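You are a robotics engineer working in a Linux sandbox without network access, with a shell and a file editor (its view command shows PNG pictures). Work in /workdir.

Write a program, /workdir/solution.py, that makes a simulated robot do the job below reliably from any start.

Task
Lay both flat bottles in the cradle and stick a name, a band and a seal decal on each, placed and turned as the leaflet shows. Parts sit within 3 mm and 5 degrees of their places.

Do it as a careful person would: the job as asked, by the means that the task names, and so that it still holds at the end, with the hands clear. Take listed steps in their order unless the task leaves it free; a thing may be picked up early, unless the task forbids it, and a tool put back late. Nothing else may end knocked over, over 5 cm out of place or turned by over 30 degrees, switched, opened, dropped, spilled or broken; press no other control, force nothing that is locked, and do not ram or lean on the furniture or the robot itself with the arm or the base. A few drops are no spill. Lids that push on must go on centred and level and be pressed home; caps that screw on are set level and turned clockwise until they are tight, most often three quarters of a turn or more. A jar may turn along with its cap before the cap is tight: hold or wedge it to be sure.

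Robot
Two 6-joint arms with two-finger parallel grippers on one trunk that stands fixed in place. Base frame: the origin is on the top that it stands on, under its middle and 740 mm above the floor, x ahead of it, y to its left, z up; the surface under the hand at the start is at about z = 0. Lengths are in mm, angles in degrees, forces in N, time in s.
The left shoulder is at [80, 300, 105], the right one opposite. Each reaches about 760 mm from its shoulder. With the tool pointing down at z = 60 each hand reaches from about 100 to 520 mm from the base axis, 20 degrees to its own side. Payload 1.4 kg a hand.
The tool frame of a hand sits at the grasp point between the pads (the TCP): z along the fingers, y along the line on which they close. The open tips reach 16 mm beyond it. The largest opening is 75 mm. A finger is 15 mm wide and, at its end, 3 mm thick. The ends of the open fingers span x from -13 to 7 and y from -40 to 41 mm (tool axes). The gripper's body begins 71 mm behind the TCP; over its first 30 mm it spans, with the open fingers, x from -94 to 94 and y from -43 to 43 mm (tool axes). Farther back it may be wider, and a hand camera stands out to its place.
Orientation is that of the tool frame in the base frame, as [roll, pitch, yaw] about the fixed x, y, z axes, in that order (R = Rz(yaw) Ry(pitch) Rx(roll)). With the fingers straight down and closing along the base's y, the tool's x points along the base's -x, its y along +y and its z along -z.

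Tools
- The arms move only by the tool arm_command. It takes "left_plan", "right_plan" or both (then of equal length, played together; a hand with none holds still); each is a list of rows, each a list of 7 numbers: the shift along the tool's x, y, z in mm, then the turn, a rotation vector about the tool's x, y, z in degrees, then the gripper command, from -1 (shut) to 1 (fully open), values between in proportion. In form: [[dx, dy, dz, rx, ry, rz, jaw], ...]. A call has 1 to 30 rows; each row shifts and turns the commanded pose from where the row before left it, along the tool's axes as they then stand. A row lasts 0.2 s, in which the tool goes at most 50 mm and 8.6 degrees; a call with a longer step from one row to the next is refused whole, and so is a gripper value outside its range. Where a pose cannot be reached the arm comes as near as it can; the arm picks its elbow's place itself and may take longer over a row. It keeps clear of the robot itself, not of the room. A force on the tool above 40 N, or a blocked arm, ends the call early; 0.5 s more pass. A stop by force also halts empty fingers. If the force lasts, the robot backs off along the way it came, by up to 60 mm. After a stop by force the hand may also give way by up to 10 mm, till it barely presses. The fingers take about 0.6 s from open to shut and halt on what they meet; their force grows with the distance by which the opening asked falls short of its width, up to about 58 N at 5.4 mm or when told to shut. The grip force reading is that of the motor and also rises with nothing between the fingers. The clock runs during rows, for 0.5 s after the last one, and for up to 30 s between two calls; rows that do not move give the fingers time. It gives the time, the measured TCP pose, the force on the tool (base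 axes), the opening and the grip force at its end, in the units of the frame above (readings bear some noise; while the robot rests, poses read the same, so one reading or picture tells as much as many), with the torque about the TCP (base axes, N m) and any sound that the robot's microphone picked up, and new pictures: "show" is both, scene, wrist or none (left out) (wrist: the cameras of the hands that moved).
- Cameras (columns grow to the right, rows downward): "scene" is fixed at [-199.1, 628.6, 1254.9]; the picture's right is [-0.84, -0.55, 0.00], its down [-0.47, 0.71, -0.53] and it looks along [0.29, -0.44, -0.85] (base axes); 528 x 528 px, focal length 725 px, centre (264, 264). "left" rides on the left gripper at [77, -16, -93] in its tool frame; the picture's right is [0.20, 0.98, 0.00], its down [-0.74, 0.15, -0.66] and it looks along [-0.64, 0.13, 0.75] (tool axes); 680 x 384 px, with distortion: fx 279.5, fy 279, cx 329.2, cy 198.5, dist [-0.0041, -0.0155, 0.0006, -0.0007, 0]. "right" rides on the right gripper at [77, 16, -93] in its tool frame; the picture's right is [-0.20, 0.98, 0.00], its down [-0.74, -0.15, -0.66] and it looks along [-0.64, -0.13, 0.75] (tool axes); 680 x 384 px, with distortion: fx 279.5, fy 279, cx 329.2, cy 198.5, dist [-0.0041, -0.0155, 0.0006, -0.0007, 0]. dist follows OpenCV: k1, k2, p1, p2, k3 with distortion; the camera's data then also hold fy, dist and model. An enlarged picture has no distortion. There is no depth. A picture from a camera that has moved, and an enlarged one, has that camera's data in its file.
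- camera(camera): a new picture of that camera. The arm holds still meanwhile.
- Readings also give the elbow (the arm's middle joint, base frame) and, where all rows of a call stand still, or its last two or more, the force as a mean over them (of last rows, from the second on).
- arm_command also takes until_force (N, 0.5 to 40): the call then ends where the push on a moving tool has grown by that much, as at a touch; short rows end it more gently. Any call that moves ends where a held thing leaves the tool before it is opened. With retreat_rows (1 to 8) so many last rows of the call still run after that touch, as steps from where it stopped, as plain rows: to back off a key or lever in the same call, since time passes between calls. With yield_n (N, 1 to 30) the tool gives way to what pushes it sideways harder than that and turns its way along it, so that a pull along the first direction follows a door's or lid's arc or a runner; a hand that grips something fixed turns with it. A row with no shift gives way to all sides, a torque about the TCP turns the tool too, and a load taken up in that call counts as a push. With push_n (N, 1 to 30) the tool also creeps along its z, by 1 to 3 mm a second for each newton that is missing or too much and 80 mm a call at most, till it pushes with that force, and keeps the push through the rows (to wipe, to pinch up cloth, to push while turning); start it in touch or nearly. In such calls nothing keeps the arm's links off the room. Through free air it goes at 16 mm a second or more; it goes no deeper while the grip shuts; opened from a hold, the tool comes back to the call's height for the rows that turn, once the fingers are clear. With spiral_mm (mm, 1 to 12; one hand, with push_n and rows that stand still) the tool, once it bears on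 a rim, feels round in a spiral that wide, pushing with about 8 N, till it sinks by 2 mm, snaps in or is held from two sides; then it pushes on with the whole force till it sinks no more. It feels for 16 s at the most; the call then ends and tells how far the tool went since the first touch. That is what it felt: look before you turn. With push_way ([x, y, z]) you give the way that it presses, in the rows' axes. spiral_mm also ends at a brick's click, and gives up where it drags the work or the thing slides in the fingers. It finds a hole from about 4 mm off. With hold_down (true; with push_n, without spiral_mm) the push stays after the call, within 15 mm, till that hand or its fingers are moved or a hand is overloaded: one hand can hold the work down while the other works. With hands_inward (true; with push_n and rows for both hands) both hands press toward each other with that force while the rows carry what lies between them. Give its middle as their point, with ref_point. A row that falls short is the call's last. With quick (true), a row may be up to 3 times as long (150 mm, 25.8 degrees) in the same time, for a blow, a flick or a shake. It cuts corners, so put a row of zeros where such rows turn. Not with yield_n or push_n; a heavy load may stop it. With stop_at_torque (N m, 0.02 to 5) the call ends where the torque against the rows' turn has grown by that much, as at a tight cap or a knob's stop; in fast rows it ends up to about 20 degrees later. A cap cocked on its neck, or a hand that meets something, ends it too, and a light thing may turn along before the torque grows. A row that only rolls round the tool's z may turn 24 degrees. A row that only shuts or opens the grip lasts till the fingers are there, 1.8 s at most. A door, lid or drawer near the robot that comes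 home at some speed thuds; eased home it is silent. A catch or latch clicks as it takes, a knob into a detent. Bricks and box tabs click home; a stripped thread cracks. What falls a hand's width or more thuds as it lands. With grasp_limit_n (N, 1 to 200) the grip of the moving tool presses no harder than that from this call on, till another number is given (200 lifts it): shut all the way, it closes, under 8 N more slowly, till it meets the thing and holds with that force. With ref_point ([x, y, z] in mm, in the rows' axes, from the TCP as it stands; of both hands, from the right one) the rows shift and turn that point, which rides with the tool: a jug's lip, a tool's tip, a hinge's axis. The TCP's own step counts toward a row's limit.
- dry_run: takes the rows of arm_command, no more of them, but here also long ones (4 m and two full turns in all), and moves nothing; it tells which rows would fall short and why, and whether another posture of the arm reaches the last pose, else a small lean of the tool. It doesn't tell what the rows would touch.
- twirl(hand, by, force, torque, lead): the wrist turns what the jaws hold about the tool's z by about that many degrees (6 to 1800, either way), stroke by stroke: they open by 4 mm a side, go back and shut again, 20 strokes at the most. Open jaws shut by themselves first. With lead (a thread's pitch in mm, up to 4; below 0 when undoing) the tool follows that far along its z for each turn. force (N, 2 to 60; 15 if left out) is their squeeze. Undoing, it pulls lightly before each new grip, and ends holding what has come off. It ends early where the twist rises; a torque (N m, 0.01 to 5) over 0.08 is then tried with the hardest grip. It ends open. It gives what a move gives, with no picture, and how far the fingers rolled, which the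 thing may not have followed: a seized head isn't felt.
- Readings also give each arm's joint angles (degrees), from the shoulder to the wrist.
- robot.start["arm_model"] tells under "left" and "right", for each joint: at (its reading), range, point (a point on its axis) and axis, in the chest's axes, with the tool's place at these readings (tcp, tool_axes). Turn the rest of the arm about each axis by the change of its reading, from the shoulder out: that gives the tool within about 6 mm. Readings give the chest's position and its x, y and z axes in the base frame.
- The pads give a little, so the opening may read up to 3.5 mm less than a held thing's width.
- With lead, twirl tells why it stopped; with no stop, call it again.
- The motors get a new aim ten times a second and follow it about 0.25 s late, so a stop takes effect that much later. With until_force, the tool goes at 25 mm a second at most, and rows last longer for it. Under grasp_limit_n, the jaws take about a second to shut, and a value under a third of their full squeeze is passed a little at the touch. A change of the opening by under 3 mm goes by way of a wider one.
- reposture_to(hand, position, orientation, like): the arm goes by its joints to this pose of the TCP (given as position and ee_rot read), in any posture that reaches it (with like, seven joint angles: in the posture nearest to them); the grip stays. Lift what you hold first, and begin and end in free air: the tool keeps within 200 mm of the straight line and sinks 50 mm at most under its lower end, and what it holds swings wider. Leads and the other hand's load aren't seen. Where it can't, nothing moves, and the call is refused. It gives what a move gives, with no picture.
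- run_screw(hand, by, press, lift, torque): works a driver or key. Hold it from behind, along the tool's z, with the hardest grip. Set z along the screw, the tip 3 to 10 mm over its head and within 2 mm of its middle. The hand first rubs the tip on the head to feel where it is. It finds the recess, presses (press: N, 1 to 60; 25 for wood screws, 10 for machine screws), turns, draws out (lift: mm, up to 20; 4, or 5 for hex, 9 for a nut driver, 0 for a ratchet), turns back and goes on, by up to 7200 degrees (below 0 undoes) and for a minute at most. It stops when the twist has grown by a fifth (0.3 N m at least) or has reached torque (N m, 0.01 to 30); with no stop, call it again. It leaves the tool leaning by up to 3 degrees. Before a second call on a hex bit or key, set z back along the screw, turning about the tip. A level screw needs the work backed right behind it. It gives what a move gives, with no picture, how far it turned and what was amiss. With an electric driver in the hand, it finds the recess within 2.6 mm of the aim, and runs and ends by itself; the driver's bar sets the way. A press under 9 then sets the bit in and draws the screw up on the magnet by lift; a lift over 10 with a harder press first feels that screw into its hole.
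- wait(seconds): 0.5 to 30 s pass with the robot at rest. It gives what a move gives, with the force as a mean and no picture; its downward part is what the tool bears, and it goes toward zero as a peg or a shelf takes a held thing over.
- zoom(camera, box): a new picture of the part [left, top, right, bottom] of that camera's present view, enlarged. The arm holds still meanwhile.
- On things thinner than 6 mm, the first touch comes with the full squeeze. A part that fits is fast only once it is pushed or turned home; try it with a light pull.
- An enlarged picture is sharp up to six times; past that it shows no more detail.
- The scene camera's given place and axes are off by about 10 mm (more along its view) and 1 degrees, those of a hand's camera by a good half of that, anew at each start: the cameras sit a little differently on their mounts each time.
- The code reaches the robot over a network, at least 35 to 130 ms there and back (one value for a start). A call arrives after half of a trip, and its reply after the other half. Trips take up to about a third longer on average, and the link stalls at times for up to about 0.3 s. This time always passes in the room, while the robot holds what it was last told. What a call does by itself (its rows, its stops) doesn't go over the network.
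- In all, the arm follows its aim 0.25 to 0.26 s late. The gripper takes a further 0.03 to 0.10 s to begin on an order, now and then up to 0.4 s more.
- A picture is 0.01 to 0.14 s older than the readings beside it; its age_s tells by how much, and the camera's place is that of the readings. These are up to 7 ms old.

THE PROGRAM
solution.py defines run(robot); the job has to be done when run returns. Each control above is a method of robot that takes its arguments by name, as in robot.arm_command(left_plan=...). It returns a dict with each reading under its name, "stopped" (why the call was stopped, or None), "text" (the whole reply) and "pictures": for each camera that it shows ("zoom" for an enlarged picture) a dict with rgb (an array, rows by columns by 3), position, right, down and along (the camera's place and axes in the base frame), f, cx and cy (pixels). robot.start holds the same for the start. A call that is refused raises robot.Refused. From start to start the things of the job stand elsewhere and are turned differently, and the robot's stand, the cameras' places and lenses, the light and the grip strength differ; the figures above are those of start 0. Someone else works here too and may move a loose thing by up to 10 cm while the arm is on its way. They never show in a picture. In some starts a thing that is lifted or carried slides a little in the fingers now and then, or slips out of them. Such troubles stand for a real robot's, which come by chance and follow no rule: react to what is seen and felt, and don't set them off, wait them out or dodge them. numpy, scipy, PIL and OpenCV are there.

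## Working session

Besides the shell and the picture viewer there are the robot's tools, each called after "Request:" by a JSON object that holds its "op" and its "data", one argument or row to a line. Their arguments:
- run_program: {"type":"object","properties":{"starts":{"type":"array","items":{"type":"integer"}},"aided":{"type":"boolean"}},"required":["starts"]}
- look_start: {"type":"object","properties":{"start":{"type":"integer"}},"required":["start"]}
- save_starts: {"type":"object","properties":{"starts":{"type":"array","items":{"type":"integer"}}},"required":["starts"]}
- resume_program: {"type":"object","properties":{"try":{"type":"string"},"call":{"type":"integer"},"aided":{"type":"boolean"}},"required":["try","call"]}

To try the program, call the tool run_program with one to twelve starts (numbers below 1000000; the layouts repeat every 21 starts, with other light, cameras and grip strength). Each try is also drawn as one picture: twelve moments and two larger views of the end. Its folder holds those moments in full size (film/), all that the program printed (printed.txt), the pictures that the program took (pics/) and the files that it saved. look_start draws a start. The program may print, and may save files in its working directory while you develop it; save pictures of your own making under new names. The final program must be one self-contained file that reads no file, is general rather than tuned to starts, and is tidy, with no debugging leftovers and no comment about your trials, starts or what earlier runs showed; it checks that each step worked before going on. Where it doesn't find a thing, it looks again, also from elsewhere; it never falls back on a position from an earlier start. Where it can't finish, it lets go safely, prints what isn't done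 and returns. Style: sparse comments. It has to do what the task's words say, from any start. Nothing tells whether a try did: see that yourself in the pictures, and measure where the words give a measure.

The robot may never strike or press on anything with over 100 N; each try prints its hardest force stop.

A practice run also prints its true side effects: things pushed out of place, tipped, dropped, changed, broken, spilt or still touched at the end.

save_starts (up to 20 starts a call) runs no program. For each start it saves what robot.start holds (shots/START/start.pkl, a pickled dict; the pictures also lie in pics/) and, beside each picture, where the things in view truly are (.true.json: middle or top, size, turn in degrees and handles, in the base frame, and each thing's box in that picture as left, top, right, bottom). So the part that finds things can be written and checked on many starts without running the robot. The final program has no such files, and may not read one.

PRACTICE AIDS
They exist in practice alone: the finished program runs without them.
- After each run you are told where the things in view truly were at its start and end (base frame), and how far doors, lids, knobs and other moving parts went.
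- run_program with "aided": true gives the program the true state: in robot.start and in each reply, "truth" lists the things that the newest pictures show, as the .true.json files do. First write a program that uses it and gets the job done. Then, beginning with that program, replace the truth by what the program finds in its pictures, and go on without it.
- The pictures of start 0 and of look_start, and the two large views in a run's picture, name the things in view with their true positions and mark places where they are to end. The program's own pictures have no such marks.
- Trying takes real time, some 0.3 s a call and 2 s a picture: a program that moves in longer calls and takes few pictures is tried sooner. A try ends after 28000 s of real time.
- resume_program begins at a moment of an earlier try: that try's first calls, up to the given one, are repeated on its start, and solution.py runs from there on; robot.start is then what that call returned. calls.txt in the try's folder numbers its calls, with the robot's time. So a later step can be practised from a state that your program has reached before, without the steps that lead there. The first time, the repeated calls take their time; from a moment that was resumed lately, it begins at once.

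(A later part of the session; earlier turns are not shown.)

```bash
cd /workdir; cat dev/kin.py dev/room.py dev/move.py
```

```text
import copy
import itertools
import math
from collections import namedtuple

import cv2
import numpy as np
from scipy.optimize import least_squares
from scipy.spatial.transform import Rotation

SIDE = {"left": 1, "right": -1}
OTHER = {"left": "right", "right": "left"}
LIMITS = np.array([[-148, 148], [-88, 118], [2, 175], [-88, 88], [2, 178], [-118, 118]], float)
WRIST_TO_TCP = np.array([44.0, 0.0, 166.3])


def rot(axis, deg):
    c, s = math.cos(math.radians(deg)), math.sin(math.radians(deg))
    if axis == "x":
        return np.array([[1, 0, 0], [0, c, -s], [0, s, c]])
    if axis == "y":
        return np.array([[c, 0, s], [0, 1, 0], [-s, 0, c]])
    return np.array([[c, -s, 0], [s, c, 0], [0, 0, 1]])


def pose(R=None, p=(0, 0, 0)):
    T = np.eye(4)
    if R is not None:
        T[:3, :3] = R
    T[:3, 3] = p
    return T


def flat_pose(x, y, yaw, z=0.0):
    return pose(rot("z", yaw), (x, y, z))


def inv(T):
    return pose(T[:3, :3].T, -T[:3, :3].T @ T[:3, 3])


def apply(T, pts):
    return np.asarray(pts, float) @ T[:3, :3].T + T[:3, 3]


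def twist(v):
    """Pose from a shift (mm) and a rotation vector (degrees)."""
    return pose(cv2.Rodrigues(np.radians(np.asarray(v[3:6], float)))[0], v[:3])


def untwist(T):
    return np.r_[T[:3, 3], np.degrees(Rotation.from_matrix(T[:3, :3]).as_rotvec())]


def yaw_of(T):
    return math.degrees(math.atan2(T[1, 0], T[0, 0]))


def wrap(deg):
    return (deg + 180.0) % 360.0 - 180.0


def between(A, B, share):
    """A place part of the way from one place on the table to another."""
    return flat_pose(*(A + (B - A) * share)[:2, 3], yaw_of(A) + share * wrap(yaw_of(B) - yaw_of(A)))


def apart(A, B):
    return float(np.linalg.norm((A - B)[:2, 3])), abs(wrap(yaw_of(A) - yaw_of(B)))


def link_frames(hand, q):
    """Frames after each joint, and the tool frame."""
    s = SIDE[hand]
    T1 = pose(rot("z", -s * q[0]), (60, 300 * s, 105))
    T2 = T1 @ pose(rot("y", q[1]), (20, 0, 0))
    T3 = T2 @ pose(rot("y", q[2]), (0, 0, 264))
    T4 = T3 @ pose(rot("y", q[3]), (-60, 0, 245))
    T5 = T4 @ pose(rot("x", s * (90 - q[4])), (0, 0, 74))
    T6 = T5 @ pose(rot("z", -s * q[5]))
    return [T1, T2, T3, T4, T5, T6, T6 @ pose(None, WRIST_TO_TCP)]


def forward(hand, q):
    return link_frames(hand, q)[-1]


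def inverse(hand, T):
    """Joint angles with the elbow up, or None where the wrist is out of reach."""
    s = SIDE[hand]
    w = T[:3, 3] - T[:3, :3] @ WRIST_TO_TCP - (60, 300 * s, 105)
    az = math.degrees(math.atan2(w[1], w[0]))
    M = rot("z", -az) @ T[:3, :3]
    side = math.degrees(math.asin(np.clip(-M[1, 2], -1, 1)))
    pitch = math.degrees(math.atan2(M[0, 2], M[2, 2]))
    pitch = (pitch + 30) % 360 - 30
    roll = math.degrees(math.atan2(M[1, 0], M[1, 1]))
    r = math.hypot(w[0], w[1]) - 20 - 74 * math.sin(math.radians(pitch))
    z = w[2] - 74 * math.cos(math.radians(pitch))
    a, b, d = 264.0, math.hypot(60, 245), math.hypot(r, z)
    if not abs(a - b) + 1 < d < a + b - 1:
        return None
    q2 = math.degrees(math.atan2(r, z) - math.acos((a * a + d * d - b * b) / (2 * a * d)))
    q3 = math.degrees(math.acos((d * d - a * a - b * b) / (2 * a * b)) + math.atan2(60, 245))
    return np.array([-s * az, q2, q3, pitch - q2 - q3, 90 - s * side, -s * roll])


def joint_room(q):
    return -99.0 if q is None else float(min((q - LIMITS[:, 0]).min(), (LIMITS[:, 1] - q).min()))


# ---------------------------------------------------------------- clearance and paths

LINK_BALLS = [  # frame index, centre, radius
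    (0, (0, 0, -65), 45), (0, (12, 0, -5), 50),
    (1, (0, 0, 55), 38), (1, (0, 0, 100), 34), (1, (0, 0, 145), 34), (1, (0, 0, 190), 36), (1, (0, 0, 230), 42),
    (2, (0, 0, 0), 48), (2, (-45, 0, 45), 42), (2, (-60, 0, 95), 30), (2, (-60, 0, 140), 28),
    (2, (-60, 0, 185), 30), (3, (0, 0, 0), 42), (3, (-35, 0, 40), 26), (3, (-58, 0, 74), 34),
    (3, (-82, 0, 74), 33), (5, (0, 0, 0), 34), (5, (0, 0, 32), 31), (5, (0, 0, 60), 31),
]
BODY_BALLS = [((x, y, -80), 15) for x in (-78, -52, -27, -3) for y in (-30, 0, 30)] + [
    ((-78, 0, -103), 16), ((5, 0, -120), 9), ((30, -6, -114), 9), ((55, -12, -108), 11), ((82, -17, -100), 19)]
BLADE_BALLS = [((1, 1.5, 11), 6), ((-1, 2, 1), 8), ((-3, 3, -11), 10), ((-3, 5, -26), 10), ((-18, 5, -26), 10),
               ((-3, 8, -43), 11), ((-28, 8, -43), 13), ((-3, 10, -60), 12), ((-28, 10, -60), 13),
               ((-52, 10, -58), 13), ((-75, 10, -64), 11)]
MAST = np.array([(0, 0, 10, 52), (0, 0, 55, 42)] + [(-0.36 * (z - 70), 0, z, 27) for z in range(90, 560, 30)], float)
FOOT = np.array([33.0, 97.0, 55.0])  # half sizes of the box that the robot keeps clear round an arm's foot
N_LINK = len(LINK_BALLS)
N_TIP = 10  # the last balls are the ends of the two fingers
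_link_frame = np.array([b[0] for b in LINK_BALLS])
_link_point = np.array([b[1] for b in LINK_BALLS], float)


def hand_balls(hand, gap):
    blades = [(c[0], s * (c[1] + gap / 2), c[2], r) for c, r in BLADE_BALLS[::-1] for s in (1, -1)]
    return np.array([(c[0], c[1] * SIDE[hand], c[2], r) for c, r in BODY_BALLS] + blades, float)


def arm_balls(hand, q, tool):
    F = np.array(link_frames(hand, q))
    G = F[_link_frame]
    links = np.einsum("nij,nj->ni", G[:, :3, :3], _link_point) + G[:, :3, 3]
    return np.c_[np.r_[links, apply(F[-1], tool[:, :3])], np.r_[[b[2] for b in LINK_BALLS], tool[:, 3]]]


def placed(T, balls):
    return np.c_[apply(T, balls[:, :3]), balls[:, 3]]


def ball_gaps(a, b):
    d = np.sqrt(((a[:, None, :3] - b[None, :, :3]) ** 2).sum(2))
    return (d - a[:, 3:] - b[:, 3]).min(1)


def box_distance(p, half):
    out = np.abs(p) - half
    return np.linalg.norm(np.maximum(out, 0), axis=-1) + np.minimum(out.max(-1), 0)


class Space:
    """Free space of one arm among boxes (pose, half sizes), the mast, the table and the other arm."""

    def __init__(self, hand, boxes, other, tool, base=np.eye(4), bias=np.zeros(6)):
        self.hand, self.tool, self.base, self.bias = hand, tool, base, bias
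        self.into = np.array([inv(T) for T, _ in boxes])
        self.half = np.array([h for _, h in boxes], float)
        self.fixed = np.r_[MAST, other]

    def distance(self, p):
        d = box_distance(p @ self.into[:, :3, :3].transpose(0, 2, 1) + self.into[:, None, :3, 3], self.half[:, None])
        return np.minimum(d.min(0), p[:, 2])

    def room_gaps(self, q):
        b = arm_balls(self.hand, q + self.bias, self.tool)[2:]
        return self.distance(apply(self.base, b[:, :3])) - b[:, 3]

    def robot_gaps(self, q):
        b = arm_balls(self.hand, q, self.tool)
        gaps = ball_gaps(b[2:], self.fixed)
        foot = box_distance(np.abs(b[13:, :3]) - (60, 300, 0), FOOT) - b[13:, 3] + 6
        gaps[11:] = np.min([gaps[11:], ball_gaps(b[13:], b[:7]), foot], 0)
        gaps[N_LINK - 2:] = np.minimum(gaps[N_LINK - 2:], ball_gaps(b[N_LINK:], b[7:11]))
        return gaps

    def clearance(self, q, tips=True):
        if joint_room(q) < 1.5:
            return -99.0
        room = self.room_gaps(q)
        return float(min(room.min() if tips else room[:-N_TIP].min(), self.robot_gaps(q).min() - 4))

    def line_free(self, a, b, need):
        n = int(np.abs((b - a) * (1, 1, 1, 0.7, 0.5, 0.4)).max() / 1.6) + 1
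        order = sorted(range(1, n + 1), key=lambda k: -(k & -k))
        return all(self.clearance(a + (b - a) * k / n) >= need(a + (b - a) * k / n) for k in order)

    def path(self, start, goal, margin=18.0):
        """Joint path by two growing trees; the margin is relaxed close to tight ends."""
        ends = [(q, min(self.clearance(q), margin) - 1.5) for q in (start, goal)]

        def need(q):
            return min([margin] + [c + 0.8 * max(np.abs(q - e).max() - 3, 0) for e, c in ends])

        if self.line_free(start, goal, need):
            return [start, goal]
        rng = np.random.default_rng(1)
        low = np.maximum(np.minimum(start, goal) - (35, 45, 35, 50, 40, 50), LIMITS[:, 0] + 4)
        high = np.minimum(np.maximum(start, goal) + (35, 15, 25, 25, 40, 50), LIMITS[:, 1] - 4)
        trees = [([start], [-1]), ([goal], [-1])]

        def grow(tree, target, reach):
            nodes, parents = tree
            i = int(np.argmin(np.linalg.norm(np.array(nodes) - target, axis=1)))
            step = target - nodes[i]
            new = nodes[i] + step * min(1.0, reach / (np.linalg.norm(step) + 1e-9))
            if not self.line_free(nodes[i], new, need):
                return False
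            nodes.append(new)
            parents.append(i)
            return True

        def chain(tree):
            i, out = len(tree[0]) - 1, []
            while i >= 0:
                out.append(tree[0][i])
                i = tree[1][i]
            return out

        for k in range(900):
            a, b = trees[k % 2], trees[1 - k % 2]
            if grow(a, rng.uniform(low, high), rng.choice((12, 30, 60))) and grow(b, a[0][-1], 1e3):
                way = chain(trees[0])[::-1] + chain(trees[1])[1:]
                break
        else:
            return None
        for _ in range(25):
            if len(way) < 3:
                break
            i, j = sorted(rng.choice(len(way) - 1, 2, replace=False))
            a, b = (way[n] + (way[n + 1] - way[n]) * rng.choice((0, rng.random(), 1)) for n in (i, j))
            if self.line_free(a, b, need):
                way = way[:i + 1] + [a, b] + way[j + 1:]
                way = [q for n, q in enumerate(way) if n == 0 or np.abs(q - way[n - 1]).max() > 1e-6]
        return way


def box(T, low, high):
    low, high = np.array(low, float), np.array(high, float)
    return T @ pose(None, (low + high) / 2), (high - low) / 2


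# ---------------------------------------------------------------- moving the arms

TIP = np.array([-1.0, 0.0, 16.0])
SLACK = np.array([0.17, 0.38, 0.58, 0.6, 0.35, 0.29])  # how far each joint trails its command
DROOP = np.array([0.0, -0.05, -0.04, 0.0, 0.0, 0.0])
STIFFNESS = np.array([80.0, 80.0, 80.0, 10.0, 10.0, 10.0])  # N m per radian
JOINT_SETS = [list(c) for n in (1, 2, 3, 4, 6) for c in itertools.combinations(range(6), n)]


class Trouble(Exception):
    pass


def read_pose(reply, hand):
    R = Rotation.from_euler("xyz", reply[hand + "_ee_rot"], degrees=True).as_matrix()
    return pose(R, reply[hand + "_position"])


def read_joints(reply, hand):
    q = np.delete(np.array(reply[hand + "_joint angles"], float), 2)
    solved = inverse(hand, read_pose(reply, hand))
    return q if solved is None or np.abs(solved - q).max() > 0.5 else (q + solved) / 2


def tip_error(now, goal):
    turn = untwist(pose(goal[:3, :3] @ now[:3, :3].T))[3:]
    return np.r_[apply(goal, TIP) - apply(now, TIP), turn]


def shifted(T, x=0.0, y=0.0, z=0.0):
    return pose(None, (x, y, z)) @ T


class Arms:
    """Keeps track of both arms' commands and brings the tools to true poses."""

    def __init__(self, robot):
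        self.robot, self.reply = robot, robot.start
        self.cmd = {h: self.q(h) for h in SIDE}
        self.gap = {h: self.opening(h) for h in SIDE}
        self.adrift = set(SIDE)
        self.lens = {h: View(robot.start["pictures"][h]) for h in SIDE}
        self.belief = Belief({h: inv(read_pose(self.reply, h)) @ self.lens[h].told for h in SIDE})

    def q(self, h):
        return read_joints(self.reply, h)

    def opening(self, h):
        return self.reply[h + "_finger_gap"]

    def stance(self, h):
        return Stance(h, self.q(h), self.cmd[h] - self.q(h), self.opening(h))

    def tool(self, h):
        return self.belief.tool(self.stance(h))

    def rows(self, h, start, plan, gaps):
        """Rows as the robot rounds them, and the command that they truly lead to."""
        aim, rows = forward(h, start), []
        for q, gap in zip(plan, gaps):
            v = untwist(inv(aim) @ forward(h, q))
            v = np.r_[v[:3].round(1), v[3:].round(2)]
            aim = aim @ twist(v)
            rows.append([*map(float, v), float(min(1.0, gap / 37.5 - 1))])
        end = inverse(h, aim)
        return rows, plan[-1] if end is None or np.abs(end - plan[-1]).max() > 0.5 else end

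    def divided(self, h, a, b, mm):
        """Joint commands from a to b, in steps that fit into a row."""
        for n in itertools.count(int(np.abs(b - a).max() / 8) + 1):
            qs = [a + (b - a) * k / n for k in range(1, n + 1)]
            steps = np.array(self.rows(h, a, qs, [0] * n)[0])
            if np.linalg.norm(steps[:, :3], axis=1).max() < mm and np.linalg.norm(steps[:, 3:6], axis=1).max() < 8.2:
                return qs

    def send(self, h, way, gaps=None, mm=35.0, **options):
        """Plays joint commands, at least one row for each; tells whether the arm went through with them."""
        legs = zip([self.cmd[h], *way], way, [self.gap[h]] * len(way) if gaps is None else gaps)
        plan, gaps = zip(*[(q, gap) for a, b, gap in legs for q in self.divided(h, a, b, mm)])
        before, done = self.q(h), True
        for k in range(0, len(plan), 30):
            rows, self.cmd[h] = self.rows(h, self.cmd[h], plan[k:k + 30], gaps[k:k + 30])
            self.reply = self.robot.arm_command(**{h + "_plan": rows}, **options)
            self.gap[h] = gaps[k + len(rows) - 1]
            if self.reply["stopped"] or "out of reach" in self.reply["text"]:
                note("stopped:", self.reply["stopped"] or self.reply["text"].split("out of reach")[-1][40:150].replace("\n", " "))
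                self.cmd[h], done = self.q(h), False
                self.adrift.add(h)
                break
        self.belief.moved(h, np.abs(self.q(h) - before).max())
        return done

    def grip(self, h, gap, **options):
        self.send(h, [self.cmd[h]], [gap], **options)

    def resync(self, h):
        """Rows are relative, so stops and rounding lead the command astray; this sets it anew as an absolute pose."""
        T = forward(h, self.cmd[h])
        position, angles = T[:3, 3].round(), Rotation.from_matrix(T[:3, :3]).as_euler("xyz", degrees=True).round(1)
        q = inverse(h, pose(Rotation.from_euler("xyz", angles, degrees=True).as_matrix(), position))
        if q is None:
            return
        try:
            self.reply = self.robot.reposture_to(hand=h, position=position.tolist(), orientation=angles.tolist(),
                                                 like=np.insert(q, 2, 0).tolist())
            self.cmd[h] = q
            self.adrift.discard(h)
        except self.robot.Refused:
            pass

    def follow(self, h, way, mm=35.0):
        """Goes along a path that is straight in the joints."""
        done = self.send(h, way[1:] + way[-1:], mm=mm)
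        if done and h in self.adrift:
            self.resync(h)
        return done

    def glide(self, h, targets, mm=5.0, gaps=None, **options):
        """Goes in straight lines through true poses, each joint led by its slack. Gaps: one for each pose."""
        A, at, cmd, plan = self.tool(h), self.q(h), self.cmd[h], []
        for T in targets:
            v = untwist(inv(A) @ T)
            n = 1 if gaps else int(max(np.linalg.norm(v[:3]) / mm, np.linalg.norm(v[3:]) / 4)) + 1
            for k in range(1, n + 1):
                q = self.belief.joints(h, A @ twist(v * k / n), cmd - at)
                if joint_room(q) < 0.3 or np.abs(q - at).max() > 25:
                    raise Trouble("a pose is out of reach")
                moving = np.abs(q - at) > 0.15
                cmd = np.where(moving, q + np.sign(q - at) * SLACK + DROOP, cmd)
                at = np.where(moving, q, at)
                plan.append(np.clip(cmd, LIMITS[:, 0] + 0.3, LIMITS[:, 1] - 0.3))
            A = T
        if gaps:
            return self.send(h, plan + plan[-1:], [self.gap[h], *gaps], **options)
        return self.send(h, plan + plan[-1:], **options)

    def settle(self, h, T, tol=0.9, tries=8):
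        """Nudges as few joints as will do, since each one moves in small jerks. Gives the tip's distance."""
        weight = np.array([1, 1, 1, 0.55, 0.55, 0.55])
        for left in range(tries, -1, -1):
            miss = tip_error(self.tool(h), T)
            off = np.linalg.norm(miss[:3])
            if not left or off > 15 or (off < tol and np.linalg.norm(miss[3:]) < 1.5):
                note("  settle", tries - left, miss.round(1))
                return off
            q, best = self.q(h), (np.inf, None)
            J = np.array([tip_error(forward(h, q), forward(h, q + e * 0.01)) * 100 * weight for e in np.eye(6)]).T
            for joints in JOINT_SETS:
                A, step = J[:, joints], np.zeros(6)
                step[joints] = np.linalg.solve(A.T @ A + 0.05 * np.eye(len(joints)), A.T @ (miss * weight))
                cost = np.sum((J @ step - miss * weight) ** 2) + 0.13 ** 2 * np.sum(A ** 2)
                if cost < best[0] and np.abs(step[joints]).min() > 0.12 and joint_room(q + step) > 1.1:
                    best = cost, step
            if best[1] is None:
                return off
            step, lag = best[1], self.cmd[h] - q - DROOP
            lead = np.maximum(SLACK, np.sign(step) * lag - 0.5 * np.abs(step)) * np.sign(step)
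            cmd = q + DROOP + np.where(step != 0, step + lead, np.clip(lag, -0.6 * SLACK, 0.6 * SLACK))
            if not self.send(h, [cmd, cmd]):
                return off

    def bear(self, h, newtons):
        """Presses the fingertips straight down where they stand. Gives the force felt."""
        q = self.q(h)
        sink = np.array([tip_error(forward(h, q + e * 0.01), forward(h, q))[2] * 100 for e in np.eye(6)])
        give = np.degrees(np.degrees(sink * newtons / 1000) / STIFFNESS)
        give = np.clip(q + give + np.tanh(give / 0.3) * SLACK, LIMITS[:, 0] + 0.3, LIMITS[:, 1] - 0.3) - q
        n = int(np.abs(give).max() / 2) + 3
        self.send(h, [q + give * min(k / n, 1) for k in range(1, n + 4)])
        note("  bear", self.reply[h + "_ft_force"], tip_error(forward(h, q), forward(h, self.q(h))).round(1))
        return self.reply[h + "_ft_force"][2]

    def ease(self, h):
        q, give = self.q(h), self.cmd[h] - self.q(h)
        n = int(np.abs(give).max() / 2) + 3
        self.send(h, [q + give * k / n for k in range(n - 1, -1, -1)])

    def reach(self, h, T, mm=5.0, tol=0.9, tries=8):
        if not self.glide(h, [T], mm):
            raise Trouble("the %s arm was stopped" % h)
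        return self.settle(h, T, tol, tries)
```

```bash
cd /workdir; cat dev/decals.py
```

```text
# ---------------------------------------------------------------- the decals

DABS = {"name": [(0, 0), (14, 0), (26, 0), (-14, 0), (-26, 0)],
        "band": [(0, 0), (10, 0), (18, 0), (-10, 0), (-18, 0)],
        "seal": [(0, 0), (10, 0), (-10, 0), (0, 8), (0, -8)]}


class Labeller(Mover):
    """Peels the decals off their feeders and sticks them on."""

    def __init__(self, robot):
        super().__init__(robot)
        self.prints = {}

    def close_up(self, h, T, kind, margin):
        return self.shoot(h, patch(T, DECALS[kind].length / 2 + margin, DECALS[kind].width / 2 + margin, 0))

    def learn(self, side):
        """Takes the look of a feeder's decals while they are still untouched."""
        key, places, decals = ("feeder", side), [], [(kind, side) for kind in DECALS]
        for _ in range(3):
            h = self.locate(key, away=places).stance.hand
            view = self.shoot(h, patch(self.on_feeder(decals[0]), 40, 68, 0))
            self.update(view, [key])
            for decal in decals:
                look = Print(decal[0], view, inv(self.belief.camera(view)) @ self.on_feeder(decal))
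                note("print", decal, round(look.quality, 1))
                if decal not in self.prints or look.quality > self.prints[decal].quality:
                    self.prints[decal] = look
            if min(self.prints[decal].quality for decal in decals) > 6:
                return
            places.append(view.told[:3, 3])

    def measure(self, view, decal, place, **options):
        found = self.prints[decal].find(view, inv(self.belief.camera(view)) @ place, **options)
        note("measure", view.stance.hand[0], decal, round(found[0], 2), found[1], round(found[2], 1), "true", relative(self, decal), truth(self, decal[0]))
        return found

    def gauge(self, h, decal, **options):
        """Measures a decal against its bottle, both in one enlarged picture."""
        key = ("bottle", decal[1])
        self.belief.loosen(key, (2.0, 0.4, 0.4))
        view = self.shoot(h, self.extent(key))
        self.update(view, [key])
        return self.measure(view, decal, self.on_bottle(decal), **options)

    def find_on_feeder(self, decal):
        side, places = self.slots[decal][0], []
        for reach in (9, 20, 30):
            view = self.locate(("feeder", side), away=places)
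            close = self.close_up(view.stance.hand, self.on_feeder(decal), decal[0], reach + 3)
            score, offset, _ = self.measure(close, decal, self.on_feeder(decal), reach=reach)
            if score > 0.55:
                if np.abs(offset).max() > 1.2:
                    self.slots[decal] = side, self.slots[decal][1] @ flat_pose(*offset)
                return
            places.append(view.told[:3, 3])
        del self.slots[decal]
        raise Trouble("the decal is no longer on its feeder")

    def peel(self, decal, pinch):
        """Scoops up the overhanging flap and pulls the decal off. Gives the fingertips' distance from the fold."""
        h, kind, key, pitch = pinch.hand, decal[0], ("feeder", self.slots[decal][0]), pinch.pick
        gaps, way = scoop_path(kind, pitch, pinch.skew)

        def at(tip):
            return pinch_pose(fold_frame(self.on_feeder(decal), kind), pinch, pitch, *tip, self.gap[h])

        def still_there(reach=3):
            place = self.on_feeder(decal)
            return self.measure(self.close_up(h, place, kind, 12), decal, place, reach=reach)[0]

        self.park(OTHER[h])
        self.grip(h, gaps[0])
        self.travel_to(h, at(way[0] + 22 * ray(pitch) + (0, 10)))
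        for tip in (way[0] + 22 * ray(pitch), way[0]):
            if not self.expect(h, key) and still_there() < 0.5:
                raise Trouble("the feeder isn't where it was")
            self.reach(h, at(tip), 4, 1.2, 4)
        self.update(self.shoot(h))
        self.reach(h, at(way[1] - (0.5, 0)), 2, 1.0)
        self.glide(h, [at(tip) for tip in way[2:-1]], 2)
        for gap in gaps[1:]:
            self.reach(h, at(way[-1]), 2, 1.0, 4)
            self.spy("ready", decal, h)
            self.grip(h, gap, grasp_limit_n=6)
        self.grip(h, 0, grasp_limit_n=200)
        self.spy("shut", decal, h)
        tip = apply(inv(fold_frame(self.on_feeder(decal), kind)) @ self.tool(h), TIP)[[0, 2]]
        stand, rest = float(tip @ ray(pitch)), DECALS[kind].length - DECALS[kind].flap
        note("stand", tip, stand)
        arc = [tip + ((1, 0) + ray(pitch * t)) * (0.4 * rest, rest) for t in (0.25, 0.5, 0.75, 1)]
        self.glide(h, [at(tip) for tip in arc + [arc[-1] + (0, 15)]], 3)
        self.spy("peeled", decal, h)
        if np.linalg.norm(tip_error(self.tool(h), at(arc[-1] + (0, 15)))[:3]) > 9:
            self.glide(h, [at(arc[1])], 3)
            self.grip(h, gaps[0])
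            raise Trouble("the decal doesn't come off")
        if still_there(14) > 0.5:
            raise Trouble("the decal stayed on the feeder")
        out = inv(at((0, 0)))[:3, :3] @ self.on_feeder(decal)[:3, :3] @ rot("y", pitch)[:, 0]
        self.holding[h] = decal, np.array([(*(TIP + out * s), 13) for s in np.arange(8, DECALS[kind].length - 12, 12)])
        return stand

    def lay(self, decal, pinch, stand):
        """Draws the decal down from its far end, lifting it again until it lies right, and lets go of it."""
        h, kind, pitch, aim, trail = pinch.hand, decal[0], pinch.lay, np.eye(4), np.zeros(6)
        arc, rise, eyes = fold_path(kind, pitch, stand), fold_path(kind, pitch, stand, -1), [h]

        def at(tip):
            return pinch_pose(fold_frame(self.on_bottle(decal) @ aim, kind), pinch, pitch, *tip, 0)

        def post_lookout(away=()):
            poses = [at(tip) for tip in (arc[0], arc[-1] + (0, 22), (-DECALS[kind].flap - 6, 25))]
            cost, eye, q = self.lookout(decal, h, poses, away)
            note("lookout", cost)
            if cost < 130 + 80 * len(away):
                self.travel(eye, q, False)
                self.update(self.shoot(eye))
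                eyes[:] = eye, h

        def observe():
            for attempt in range(3):
                for eye in eyes:
                    found = self.gauge(eye, decal, held=True, reach=9 + 4 * attempt)
                    if found[0] > (0.6, 0.5, 0.4)[attempt]:
                        return found[1:]
                post_lookout([(self.tool(eyes[0]) @ self.belief.mount(eyes[0]))[:3, 3]])
            raise Trouble("the decal can't be seen on the bottle")

        self.travel_to(h, at(arc[-1] + (0, 22)))
        post_lookout()
        for z in (10, 3):
            self.update(self.shoot(h))
            self.reach(h, at(arc[-1] + (0, z)), 4, 1.5, 3)
        self.glide(h, [at(tip) for tip in arc[:1:-1]], 2.5)
        for attempt in range(10):
            self.update(self.shoot(h))
            self.settle(h, at(arc[2]), 0.7, 6)
            self.glide(h, [at(arc[1]), at(arc[0] - (0, 0.5))], 2)
            for _ in range(3):
                if self.bear(h, 5) > 3 or tip_error(self.tool(h), at(arc[0]))[2] > 6:
                    break
            self.ease(h)
            offset, height = observe()
            if math.hypot(*offset[:2]) < 1 + 0.1 * attempt and abs(offset[2]) < 2 + 0.15 * attempt or attempt == 9:
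                break
            now = inv(self.on_bottle(decal)) @ self.tool(h) @ inv(at(arc[0])) @ self.on_bottle(decal) @ aim
            note("now", untwist(now), "aim", untwist(aim))
            lift = [shifted(self.tool(h), *(at(tip) - at(arc[0]))[:3, 3]) for tip in (*rise[1:], rise[-1] + (0, 5))]
            now = flat_pose(*now[:2, 3], yaw_of(now), np.clip(now[2, 3] + 0.5, -4, 2))
            trail = (trail + untwist(inv(aim) @ now) * (1, 1, 0, 0, 0, 1)) / 2
            aim = inv(flat_pose(*offset)) @ now @ twist(-trail)
            self.glide(h, lift + [at(tip) for tip in (arc[-1] + (0, 4), *arc[:1:-1])], 3)
        snapshot(self, "letgo", decal, pinch, offset, height)
        self.finish(decal, pinch, flat_pose(*offset), height)

    def finish(self, decal, pinch, offset, height):
        """Lets go while the free hand holds the decal down, since the glue on the lower finger can drag it away."""
        h, free, spot = pinch.hand, OTHER[pinch.hand], (0.9 * DECALS[decal[0]].flap, 0)
        R = self.choose_pin(h, self.on_bottle(decal) @ offset, spot, DECALS[decal[0]].flap)
        if R is None:
            return self.let_go(decal, pinch, self.on_bottle(decal) @ offset, height)
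        self.grip(free, 0)
        self.travel_to(free, standoff(dab_pose(self.on_bottle(decal) @ offset, R, spot)), False)
        self.update(self.shoot(free))
        down = dab_pose(self.on_bottle(decal) @ offset, R, spot)
        self.reach(free, shifted(down, z=7), 4, 1.2, 4)
        self.dab(free, down, 10)
        self.spy("pinned", decal, h)
        self.let_go(decal, pinch, self.on_bottle(decal) @ offset, height)
        self.ease(free)
        self.glide(free, [shifted(self.tool(free), z=7), standoff(down)], 5)

    def choose_pin(self, h, place, spot, flap):
        """How to turn the free hand so that it can press a spot of the decal that hand h holds and then leaves."""
        free, mine, options = OTHER[h], hand_balls(OTHER[h], 0), []
        ends = self.tool(h), shifted(self.tool(h), *place[:3, :3] @ (-flap, 0, 25))
        holder = np.concatenate([placed(T, hand_balls(h, 13)) for T in ends])
        for lean, toward, roll in itertools.product(range(0, 50, 12), range(0, 360, 30), range(0, 360, 30)):
            R = rot("z", toward) @ rot("y", lean) @ rot("z", roll - toward) @ rot("y", 180)
            poses = dab_pose(place, R, spot, 2), standoff(dab_pose(place, R, spot))
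            gaps = np.min([ball_gaps(placed(T, mine), holder) for T in poses], 0)
            near = min(gaps[:-N_TIP].min(), gaps.min() + 7)
            room = joint_room(inverse(free, poses[0]))
            if near > 8 and room > 3 and (lean or not toward):
                strain = self.strain(free, [(T, 0) for T in poses], other=self.body(h) - (0, 0, 0, 12))
                if strain is not None:
                    options.append((0.4 * lean + 0.5 * strain + max(20 - near, 0) + max(15 - room, 0), len(options), R,
                                    (lean, toward, roll, near, room, strain)))
        note("pin", len(options), options and min(options)[::3])
        return min(options)[2] if options else None

    def let_go(self, decal, pinch, place, height):
        """Lowers the flap on the finger that its glue clings to, and draws that finger off level with the bottle."""
        h, flap, frame, along = pinch.hand, DECALS[decal[0]].flap, fold_frame(place, decal[0]), ray(pinch.lay)
        T, low = self.tool(h), skim_height(pinch.lay, pinch.skew)
        tip = apply(inv(frame) @ T, TIP)[[0, 2]]
        depth = np.clip(flap - (tip - (0, np.clip(height, 0, 3))) @ along, 3, flap - 2)
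        flattest = math.degrees(math.asin(min((low + depth * along[1]) / flap, 1)))
        wide = np.clip(depth * math.tan(math.radians(min(pinch.lay - flattest, 65))) + 4, 9, 13)
        start = tip + along[::-1] * (-wide / 2, wide / 2)
        way = [(flap + 1) * ray(angle) - depth * along for angle in np.linspace(pinch.lay - 20, flattest, 3)]
        way = np.minimum.accumulate([start] + [np.maximum(p, (-99, low)) for p in way + [(-flap - 4, low)]])[1:]
        note("let go", tip, round(depth, 1), round(flattest), round(wide), start, way.round(1).tolist())

        def at(lower):
            x, z = lower - start
            return shifted(T, *frame[:3, :3] @ (x, 0, z))

        self.spy("down", decal, h)
        self.grip(h, wide)
        self.holding.pop(h, None)
        self.spy("open", decal, h)
        if not self.glide(h, [at(p) for p in way], 1):
            self.glide(h, [at(way[-1])], 1)
        self.spy("off", decal, h)
        self.glide(h, [at(way[-1] + (-2, 4)), at(way[-1] + (-2, 25))], 3)

    def choose_dab(self, decal):
        options = []
        for h, yaw, lean, tip in itertools.product(SIDE, range(0, 360, 90), (0, -12, 12, -24, 24, -36, 36), (0, -15, 15)):
            R = rot("z", yaw_of(self.on_bottle(decal)) + yaw) @ rot("x", lean) @ rot("y", 180 + tip)
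            cost = 0.6 * abs(lean) + abs(tip) + 15 * (yaw % 180 == 0) + 10 * (np.abs(self.q(h) - PARK).max() < 5)
            if not options or cost < min(options)[0]:
                spots = DABS[decal[0]]
                steps = [(dab_pose(self.on_bottle(decal), R, spot, z), 0) for spot in spots[2::2] for z in (2, 25)]
                strain = self.strain(h, steps)
                if strain is not None:
                    options.append((cost + strain, len(options), h, R))
        if not options:
            raise Trouble("no hand can press the decal on")
        return min(options)[2:]

    def dab(self, h, down, newtons):
        """Comes down from above to a pose, deeper if need be, and stays there pressing."""
        for depth in (0.5, 2.5, 4.5):
            rise = max(0, down[2, 3] + 7 - self.tool(h)[2, 3])
            self.glide(h, [shifted(self.tool(h), z=rise), shifted(down, z=7), shifted(down, z=-depth)], 3)
            if self.bear(h, newtons) > 0.58 * newtons:
                return True
            self.ease(h)
        return False

    def press(self, decal):
        h, R = self.choose_dab(decal)
        note("dab", h, R[:, 2], R[:, 1])
        self.park(OTHER[h])
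        self.grip(h, 0)
        self.travel_to(h, dab_pose(self.on_bottle(decal), R, (0, 0), 25))
        self.update(self.shoot(h))
        for spot in DABS[decal[0]]:
            if not self.dab(h, dab_pose(self.on_bottle(decal), R, spot), 12):
                raise Trouble("the decal couldn't be pressed on")
            self.ease(h)
        self.glide(h, [shifted(self.tool(h), z=30)], 5)

    def inspect(self, decal):
        """The decal's distance from its place and its turn, or None if it isn't seen there."""
        places = []
        for _ in range(3):
            view = self.locate(("bottle", decal[1]), away=places)
            score, (x, y, turn), _ = self.gauge(view.stance.hand, decal)
            if score > 0.6:
                return math.hypot(x, y), abs(turn)
            places.append(view.told[:3, 3])
        return None

    def fetch(self, decal, failed):
        """Picks a decal up, if possible in a way that hasn't failed yet."""
        self.find_on_feeder(decal)
        lays = [(least + 25 * failed.count(pinch[:3]), extra + 25 * failed.count(pinch[:3]), pinch)
                for least, extra, pinch in self.ways_to_lay(decal)]
        cost, pinch = self.choose_pinch(decal, sorted(lays))
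        if pinch is None:
            self.present(self.slots[decal][0])
            raise Trouble("no hand can carry it there")
        note(decal, cost, pinch)
        failed.append(pinch[:3])
        stand = self.peel(decal, pinch)
        del self.slots[decal]
        return pinch, stand

    def stick(self, decal):
        failed, pinch = [], None
        self.load(decal[1], 1.2)
        for attempt in range(6):
            try:
                if decal in self.slots:
                    pinch, stand = self.fetch(decal, failed)
                if pinch and pinch.hand in self.holding:
                    self.lay(decal, pinch, stand)
                if not self.inspect(decal):
                    break
                return self.press(decal)
            except Trouble as trouble:
                note("TROUBLE", decal, trouble)
                self.free_hands()
                if pinch:
                    pinch = pinch._replace(lay=min(pinch.lay + 5, 90))
        self.holding.clear()
        raise Trouble("it didn't get onto the bottle")

    def spy(self, *a):
        pass


# ---------------------------------------------------------------- the job

def attempt(job, what, step, *arguments):
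    try:
        return step(*arguments)
    except (Trouble, job.robot.Refused) as trouble:
        print("Trouble with %s: %s" % (what, trouble))
        job.free_hands()


def work(job):
    """Does the job; gives what a last look finds undone."""
    job.survey()
    for side in SIDE:
        job.learn(side)
    loaded = [side for side in SIDE if attempt(job, "the %s bottle" % side, job.load, side)]
    checkpoint(job, "bottles")
    for side in loaded:
        attempt(job, "the %s feeder" % side, job.present, side)
    checkpoint(job, "feeders")
    for decal in itertools.product(DECALS, loaded):
        attempt(job, "the %s %s" % decal[::-1], job.stick, decal)
        checkpoint(job, "".join(decal))
    undone = ["the %s feeder isn't back in its place" % key[1] for key in list(job.homes)
              if not attempt(job, "the %s feeder" % key[1], job.put_back, key)]
    for side in SIDE:
        if side not in loaded or not attempt(job, "the %s bottle" % side, job.load, side, 1.1):
            undone.append("the %s bottle isn't seated in the cradle" % side)
        for kind in DECALS:
            error = attempt(job, "the %s %s" % (side, kind), job.inspect, (kind, side))
            if not error or error[0] > 3 or error[1] > 5:
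                undone.append("the %s %s isn't in its place" % (side, kind))
    return undone
```

```bash
cd /workdir; cat dev/feeders.py dev/bottles.py
```

```text
# ---------------------------------------------------------------- the feeders

Hold = namedtuple("Hold", "hand end tilt")
Push = namedtuple("Push", "hand spot")
HOLDS = [Hold(h, end, tilt) for tilt in (55, 65, 45) for h in SIDE for end in (1, -1)]
FEEDER_FOOT = np.array([(x, y, 0) for x in np.linspace(-25, 39, 5) for y in np.linspace(-65, 65, 9)])
FEEDER_BRIM = np.array([(-62, y, 0) for y in (-45, -20, 5, 30, 55)] + [(-41, -66, 0), (-41, 66, 0)])
POSTS = np.array([(0, 0, 0, 45), (60, 300, 0, 55), (60, -300, 0, 55)])
# spots on a feeder's plain walls, their x pointing into it
WALL_SPOTS = [flat_pose(39.5, y, 180, 22) for y in (-50, 50)] + [
    flat_pose(x, 65 * end, -90 * end, 22) for x in (-12, 7) for end in (1, -1)]
MOST_LAG = np.array([6, 6, 6, 22, 22, 14])


def hold_pose(feeder, hold, out=0.0, back=0.0):
    """The fingers reach round one end of a feeder's body, under the plate that juts out over it."""
    depth, tilt = 34 - 0.3 * hold.tilt, math.radians(hold.tilt)
    height = min(40, 65 - (depth + 1) * math.tan(tilt) - 7 / math.cos(tilt))
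    R = rot("z", -90 * hold.end) @ rot("y", 90 + hold.tilt) @ rot("z", 180)
    return feeder @ pose(R, (7, hold.end * (65 - depth + out), height) - R @ (TIP + (0, 0, back)))


def astray(T, home):
    """How far a thing is from its home, as a share of what still counts as in its place."""
    return max(np.divide(apart(T, home), (50, 30)))


def stages(start, goal):
    n = int(max(np.divide(apart(start, goal), (15, 8)))) + 1
    return [between(start, goal, k / n) for k in range(n + 1)]


def pushed(start, spot, slant, mm, radius=65.0):
    """Places through which a feeder goes as a fingertip pushes it at a spot, at a slant to the wall."""
    places, way = [start], spot[:3, :3] @ rot("z", slant)[:, 0]
    turn = np.cross(spot[:3, 3] - (7, 0, 0), way)[2] / radius ** 2
    for _ in range(int(mm / 8)):
        places.append(places[-1] @ flat_pose(*8 * way[:2], math.degrees(8 * turn)))
    return places


class Mover(Loader):
    """Slides a feeder to where its decals are in reach, and back again."""

    def __init__(self, robot):
        super().__init__(robot)
        self.homes, self.failed = {}, []

    def floor_gap(self, key, T):
        """How far a feeder at T keeps from all else on the table."""
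        thing = self.belief.thing
        plots = [(thing(CRADLE), (-96, -112), (92, 112)), (thing(CRADLE), (135, -73), (165, 73))]
        plots += [(thing(CRADLE), (x - 13, -136), (x + 13, 136)) for x in (-60, 60)]
        plots += [(flat_pose(60, 300 * s, 0), (-40, -102), (40, 102)) for s in (1, -1)]
        plots.append((flat_pose(345, 0, 0), (0, -420), (300, 420)) if self.leaflet is None
                     else (self.leaflet, (-10, -218), (300, 218)))
        sizes = {"feeder": ((-62, -66), (41, 66)), "bottle": ((-87, -29), (87, 29))}
        plots += [(thing(other), *sizes[other[0]]) for other in self.things() if other not in (key, CRADLE)]
        gaps = [ball_gaps(np.c_[apply(T, FEEDER_BRIM), FEEDER_BRIM[:, 2]], POSTS).min()]
        for frame, low, high in plots:
            p = apply(inv(frame) @ T, FEEDER_FOOT)[:, :2]
            gaps.append(np.linalg.norm(np.maximum(np.maximum(low - p, p - high), 0), axis=1).min())
        return min(gaps)

    def free_way(self, key, places):
        need = np.clip(self.floor_gap(key, places[0]) - 3, 0.5, 6)
        return all(self.floor_gap(key, T) > need for T in places[:0:-1])

    def choose_hold(self, key, places, limit=12.0):
        """The least awkward hold in which a hand can take a feeder through the places, and its cost."""
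        best = (limit, None)
        for hold in HOLDS:
            steps = [(hold_pose(T, hold, *off), 75) for T in places for off in ((0, 0), (10, 40))]
            strain = self.strain(hold.hand, steps, key) if best[0] > 0 and self.failed.count((key, hold)) < 2 else None
            if strain is not None and strain < best[0]:
                best = strain, hold
        return best

    def lead(self, h, T, tries):
        """Drives a loaded arm to a true pose by leading it the more the farther it stays behind."""
        for _ in range(tries):
            q, miss = self.q(h), tip_error(self.tool(h), T)
            note("   lead", miss.round(1), (self.cmd[h] - q).round(1), self.reply[h + "_ft_force"])
            if np.linalg.norm(miss[:3]) < 4 and abs(miss[5]) < 3:
                break
            lag = np.clip(self.cmd[h] - q + np.clip(self.belief.joints(h, T) - q, -5, 5), -MOST_LAG, MOST_LAG)
            if not self.follow(h, [self.cmd[h], np.clip(q + lag, LIMITS[:, 0] + 1, LIMITS[:, 1] - 1)], 6):
                raise Trouble("the feeder doesn't slide")

    def close_in(self, h, key, gap, poses):
        """Goes through tool poses given in a feeder's frame, with a look before each."""
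        self.park(OTHER[h])
        self.grip(h, gap)
        self.travel_to(h, self.belief.thing(key) @ poses[0])
        if not self.expect(h, key):
            raise Trouble("the feeder can't be made out")
        self.reach(h, self.belief.thing(key) @ poses[0], 4, 1.5, 3)
        for k in range(1, len(poses)):
            feeder = self.belief.thing(key)
            try:
                self.expect(h, key)
                if self.reach(h, self.belief.thing(key) @ poses[k], 4, 1.5, 3) > 5:
                    raise Trouble("the hand doesn't get to the feeder")
            except Trouble:
                self.glide(h, [feeder @ T for T in poses[k - 1::-1]], 5)
                raise
        self.homes.setdefault(key, self.belief.thing(key))

    def convey(self, h, key, places, grip, flex, lift):
        """The arm bends under the load, so the hand is led on beyond each place by `flex`."""
        way = (places[-1] @ grip - places[0] @ grip)[:3, 3]
        ahead = way * flex / max(np.linalg.norm(way), 10) + (0, 0, lift)
        try:
            for T in places[1:]:
                self.lead(h, shifted(T @ grip, *ahead), 5 if T is places[-1] else 2)
        finally:
            self.ease(h)
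            T = self.tool(h) @ inv(grip)
            self.belief.set(key, (5, 5, 5), (*T[:2, 3], yaw_of(T)))
            note("  conveyed", self.belief.x[self.belief.at[key]], truth(self, "feeder"))

    def drag(self, key, hold, goal):
        h, poses = hold.hand, [hold_pose(np.eye(4), hold, *off) for off in ((10, 40), (10, 0), (0, 0))]
        self.close_in(h, key, 75, poses)
        try:
            self.grip(h, 0, grasp_limit_n=200)
            if not 60 < self.opening(h) < 71:
                raise Trouble("the feeder wasn't grasped")
            start = self.belief.thing(key)
            self.convey(h, key, stages(start, goal), inv(start) @ self.tool(h), 4, 3)
        finally:
            self.grip(h, 75)
            self.glide(h, [self.tool(h) @ inv(poses[2]) @ T for T in poses[1::-1]], 5)

    def nudge(self, key, push, places, poses):
        h, start = push.hand, self.belief.thing(key)
        self.close_in(h, key, 0, poses[:2])
        try:
            places = [self.belief.thing(key) @ inv(start) @ T for T in places]
            self.convey(h, key, places, poses[2], 11 + 7 * self.failed.count((key, push)), 0)
        finally:
            self.glide(h, [self.tool(h) @ inv(poses[2]) @ T for T in poses[1::-1]], 5)

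    def slide(self, step, key, how, *arguments):
        """Drags or pushes a feeder, finds it anew, and notes the ways that don't move it."""
        before = self.belief.thing(key)
        try:
            step(key, how, *arguments)
        except Trouble as trouble:
            note("TROUBLE", trouble)
            self.free_hands()
        view = self.look_at(self.extent(key), 240, steep=40)
        self.belief.forget(key)
        self.scan(view, [key])
        self.locate(key)
        note("slid", how, np.array(apart(before, self.belief.thing(key))), self.belief.x[self.belief.at[key]], truth(self, "feeder"))
        if sum(apart(before, self.belief.thing(key))) < 7:
            self.failed.append((key, how))

    def choose_touch(self, key, spot, places):
        """A hand, and its poses in the feeder's frame on the way to pushing at a spot."""
        options = []
        for h, roll, tilt in itertools.product(SIDE, (0, 90, -90, 45, -45), (14, 22)):
            R = rot("y", 180 - tilt) @ rot("z", 180 + roll)
            poses = [spot @ pose(R, off - R @ TIP) for off in ((-26, 0, 62), (-12, 0, 0), (-4, 0, 0))]
            strains = [self.supposing(key, T, self.strain, h, [(T @ P, 0) for P in poses[:2]]) for T in places]
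            if None not in strains and max(strains) < 14:
                options.append((max(strains), len(options), h, poses))
        return min(options)[2:] if options else None

    def choose_push(self, key):
        """How to push a feeder that stands too near an arm's foot toward where that arm can get hold of it."""
        start, hold = self.belief.thing(key), Hold(key[1], SIDE[key[1]], 65)
        space, plans = self.space(hold.hand, 75, key, parked_balls(OTHER[hold.hand])), []
        spots = [n for n, spot in enumerate(WALL_SPOTS) if self.choose_touch(key, spot, [start])
                 and sum(self.failed.count((key, Push(h, n))) for h in SIDE) < 3]

        def elbow_room(T):
            qs = [self.belief.joints(hold.hand, hold_pose(T, hold, *off)) for off in ((0, 0), (10, 40))]
            return min([32] + [space.robot_gaps(q).min() if joint_room(q) > -60 else -99 for q in qs])

        def pushes(T):
            ways = [(n, pushed(T, WALL_SPOTS[n], slant, mm)) for n in spots for slant in (-25, 0, 25) for mm in (16, 32)]
            return [(n, places) for n, places in ways if self.free_way(key, places)]

        for n, places in pushes(start):
            ends = [elbow_room(more[-1]) - len(more) - 3 for _, more in pushes(places[-1])]
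            plans.append((max(ends + [elbow_room(places[-1])]) - len(places), n, places))
        for gain, n, places in sorted(plans, key=lambda p: -p[0]):
            touch = gain > elbow_room(start) - 5 and self.choose_touch(key, WALL_SPOTS[n], places[-1:] + [start])
            if touch:
                note("nudge", touch[0], WALL_SPOTS[n][:2, 3], gain, elbow_room(start), places[-1][:2, 3], yaw_of(places[-1]))
                return Push(touch[0], n), places, touch[1]
        raise Trouble("no hand can get at the feeder")

    def effort(self, lays, limit):
        """What it costs to take the decals from their feeder to the bottle; infinite beyond the limit."""
        total = sum(ways[0][0] for ways in lays.values())
        for decal, ways in lays.items():
            cost, pinch = self.choose_pinch(decal, ways, limit - total + ways[0][0])
            if pinch is None:
                return np.inf
            total += cost - ways[0][0]
        return total

    def better_place(self, key, lays, limit):
        start, goals, best = self.belief.thing(key), [], (limit, None, None)
        for x, y, yaw in itertools.product(range(210, 345, 20), range(-75, 76, 25), range(-36, 37, 12)):
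            goal = flat_pose(x, start[1, 3] + y, yaw)
            goals.append((np.dot(apart(start, goal), (0.08, 0.12)), goal))
        for price, goal in sorted(goals, key=lambda g: g[0]):
            places = stages(start, goal)
            if self.floor_gap(key, goal) > 12:
                cost = price + self.supposing(key, goal, self.effort, lays, best[0] - price)
                if cost < best[0] and self.free_way(key, places):
                    hold = self.choose_hold(key, [start, between(start, goal, 0.5), goal])[1]
                    if hold:
                        best = cost, hold, goal
        note("better place", best[0], best[1], best[2] is not None and (best[2][:2, 3], yaw_of(best[2])))
        return best[1:]

    def present(self, side):
        """Slides a feeder to a better place if its decals are out of reach or hard to get at."""
        key = ("feeder", side)
        lays = {decal: self.ways_to_lay(decal) for decal, (feeder, _) in self.slots.items() if feeder == side}
        if not all(lays.values()):
            raise Trouble("no hand can reach the bottle")
        self.locate(key)
        for _ in range(10):
            effort = self.effort(lays, 300)
            note("effort", side, effort, self.belief.x[self.belief.at[key]])
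            if self.choose_hold(key, [self.belief.thing(key)], 4)[1]:
                hold, goal = self.better_place(key, lays, min(effort - 30, 250))
                if hold is None:
                    return
                self.slide(self.drag, key, hold, goal)
            elif effort == np.inf:
                self.slide(self.nudge, key, *self.choose_push(key))
            else:
                return

    def put_back(self, key):
        """Slides a feeder back to where it stood, or as near to that as a hand can hold it. Tells if it is near."""
        home = self.homes[key]
        goals = [shifted(home @ flat_pose(0, 0, turn), x, y) for x in range(-30, 31, 6) for y in range(-30, 31, 10)
                 for turn in range(-20, 21, 5)]
        self.locate(key)
        for left in range(5, -1, -1):
            start = self.belief.thing(key)
            note("astray", key, astray(start, home))
            if astray(start, home) < 0.3 or not left:
                break
            for goal in sorted(goals, key=lambda T: astray(T, home) + 0.01 * sum(apart(T, home))):
                if astray(goal, home) < min(astray(start, home) - 0.15, 0.7):
                    hold = self.choose_hold(key, [start, between(start, goal, 0.5), goal], 4)[1]
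                    if hold and self.free_way(key, stages(start, goal)):
                        self.slide(self.drag, key, hold, goal)
                        break
            else:
                break
        return astray(start, home) < 0.9


# ---------------------------------------------------------------- the bottles

BOTTLE_BALLS = np.array([(x, y, 17, 19) for x in range(-72, 60, 22) for y in (-13, 13)] + [(75, 0, 17, 16)], float)


class Loader(Scout):
    """Lays the bottles in the cradle."""

    def seat_error(self, side):
        D = inv(self.seat(side)) @ self.belief.thing(("bottle", side))
        return np.r_[D[:3, 3], yaw_of(D)]

    def seated(self, side, slack=1.0):
        self.locate(("bottle", side))
        note("seat error", side, self.seat_error(side))
        return (np.abs(self.seat_error(side)) < np.array([2, 2, 1, 2]) * slack).all()

    def load(self, side, slack=0.9):
        """Brings a bottle to its seat; one that only lies too far forward in its bed is pushed home."""
        key, failed = ("bottle", side), []
        for attempt in range(7):
            try:
                if self.seated(side, slack + attempt / 15):
                    return True
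                grasp, source = self.choose_grasp(key, self.seat(side), failed), self.belief.thing(key)
                bedded = (np.abs(self.seat_error(side) - (7, 0, 0, 0)) < (10, 3, 1, 3)).all()
                try:
                    self.take_bottle(key, grasp)
                    if not bedded:
                        self.carry(grasp.hand, lambda: self.seat(side), self.check_hold)
                    self.set_down(key, grasp.hand, self.seat(side))
                except Trouble as trouble:
                    note("TROUBLE", trouble)
                    failed.append(grasp)
                    if grasp.hand in self.holding and self.opening(grasp.hand) > 50:
                        self.carry(grasp.hand, lambda: source, lambda h: None)
                        self.set_down(key, grasp.hand, source)
                    raise
            except Trouble as trouble:
                note("TROUBLE", trouble)
                self.free_hands()
        raise Trouble("it won't lie in the cradle")

    def take_bottle(self, key, grasp):
        h, held = grasp.hand, ("held", grasp.hand)

        def goal(z=0.0):
            return shifted(self.grasp_pose(self.belief.thing(key), grasp), z=z)

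        self.park(OTHER[h])
        self.grip(h, 75)
        self.travel_to(h, goal(HOVER))
        for height in (HOVER, HOVER, 0):
            self.reach(h, goal(height), 6, 1.5, 3)
            if not self.confirm(self.shoot(h), key):
                raise Trouble("the bottle isn't where it was")
        if self.reach(h, goal(), 4, 1.5, 4) > 4:
            raise Trouble("the hand doesn't get down to the bottle")
        self.grip(h, 0, grasp_limit_n=200)
        if not 52 < self.opening(h) < 61:
            raise Trouble("the bottle wasn't grasped")
        seen, aimed = inv(self.tool(h)) @ self.belief.thing(key), inv(self.grasp_pose(np.eye(4), grasp))
        x, _, z = (inv(aimed) @ seen)[:3, 3]
        self.belief.rest[held] = aimed @ pose(None, (x, 0, z))
        self.belief.set(held, (1.5, 0.4, 1.5, 0.6, 1.5, 0.6))
        self.belief.rest[key] = 0.0
        self.belief.forget(key)
        self.holding[h] = key, placed(self.belief.thing(held), BOTTLE_BALLS)

    def check_hold(self, h):
        """Looks where the bottle sits in the fingers, and where the hand is."""
        view, held = self.shoot(h), ("held", h)
        for slide in (0.5, 4, 10):
            if self.opening(h) < 50:
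                break
            self.belief.loosen(held, (slide, 0.05, slide, 0.05, slide, 0.05))
            if held in self.update(view)[0]:
                note("held", self.belief.x[self.belief.at[held]])
                self.holding[h][1][:] = placed(self.belief.thing(held), BOTTLE_BALLS)
                return
        raise Trouble("the bottle isn't held as it should be")

    def carry(self, h, place, check):
        """Lifts the held bottle and brings it to just above a place."""
        def goal(x, z):
            return place() @ pose(None, (x, 0, z)) @ inv(self.belief.thing(("held", h)))

        if not self.glide(h, [shifted(self.tool(h), z=HOVER)], 8):
            raise Trouble("the bottle couldn't be lifted")
        check(h)
        self.travel_to(h, goal(3, HOVER))
        for x, z, tol in ((3, HOVER - 10, 2), (3, 22, 0.9), (1, 3, 0.9)):
            check(h)
            self.reach(h, goal(x, z), 4, tol, 5)
        check(h)

    def set_down(self, key, h, place):
        """Lowers the held bottle, draws it back against the stop at its heel, and lets go."""
        B, held = self.belief, ("held", h)
        self.reach(h, place @ inv(B.thing(held)), 2, 0.8, 5)
        self.glide(h, [place @ pose(None, (-1.5, 0, 0)) @ inv(B.thing(held))], 1)
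        T = self.tool(h) @ B.thing(held)
        self.grip(h, 75)
        del self.holding[h]
        B.forget(held)
        B.set(key, (1.5, 1.5, 1), (T[0, 3], T[1, 3], yaw_of(T)))
        B.rest[key] = float(place[2, 3])
        self.glide(h, [shifted(self.tool(h), z=HOVER)], 8)

    def free_hands(self):
        """Rises from wherever a step has failed; only a decal is kept hold of."""
        for h in SIDE:
            if h in self.holding and self.holding[h][0][0] == "bottle":
                self.grip(h, 75)
                del self.holding[h]
                self.belief.forget(("held", h))
            for _ in range(6):
                if self.space(h).clearance(self.q(h)) > 15:
                    break
                try:
                    self.glide(h, [shifted(self.tool(h), z=12)], 6)
                except Trouble:
                    break
```

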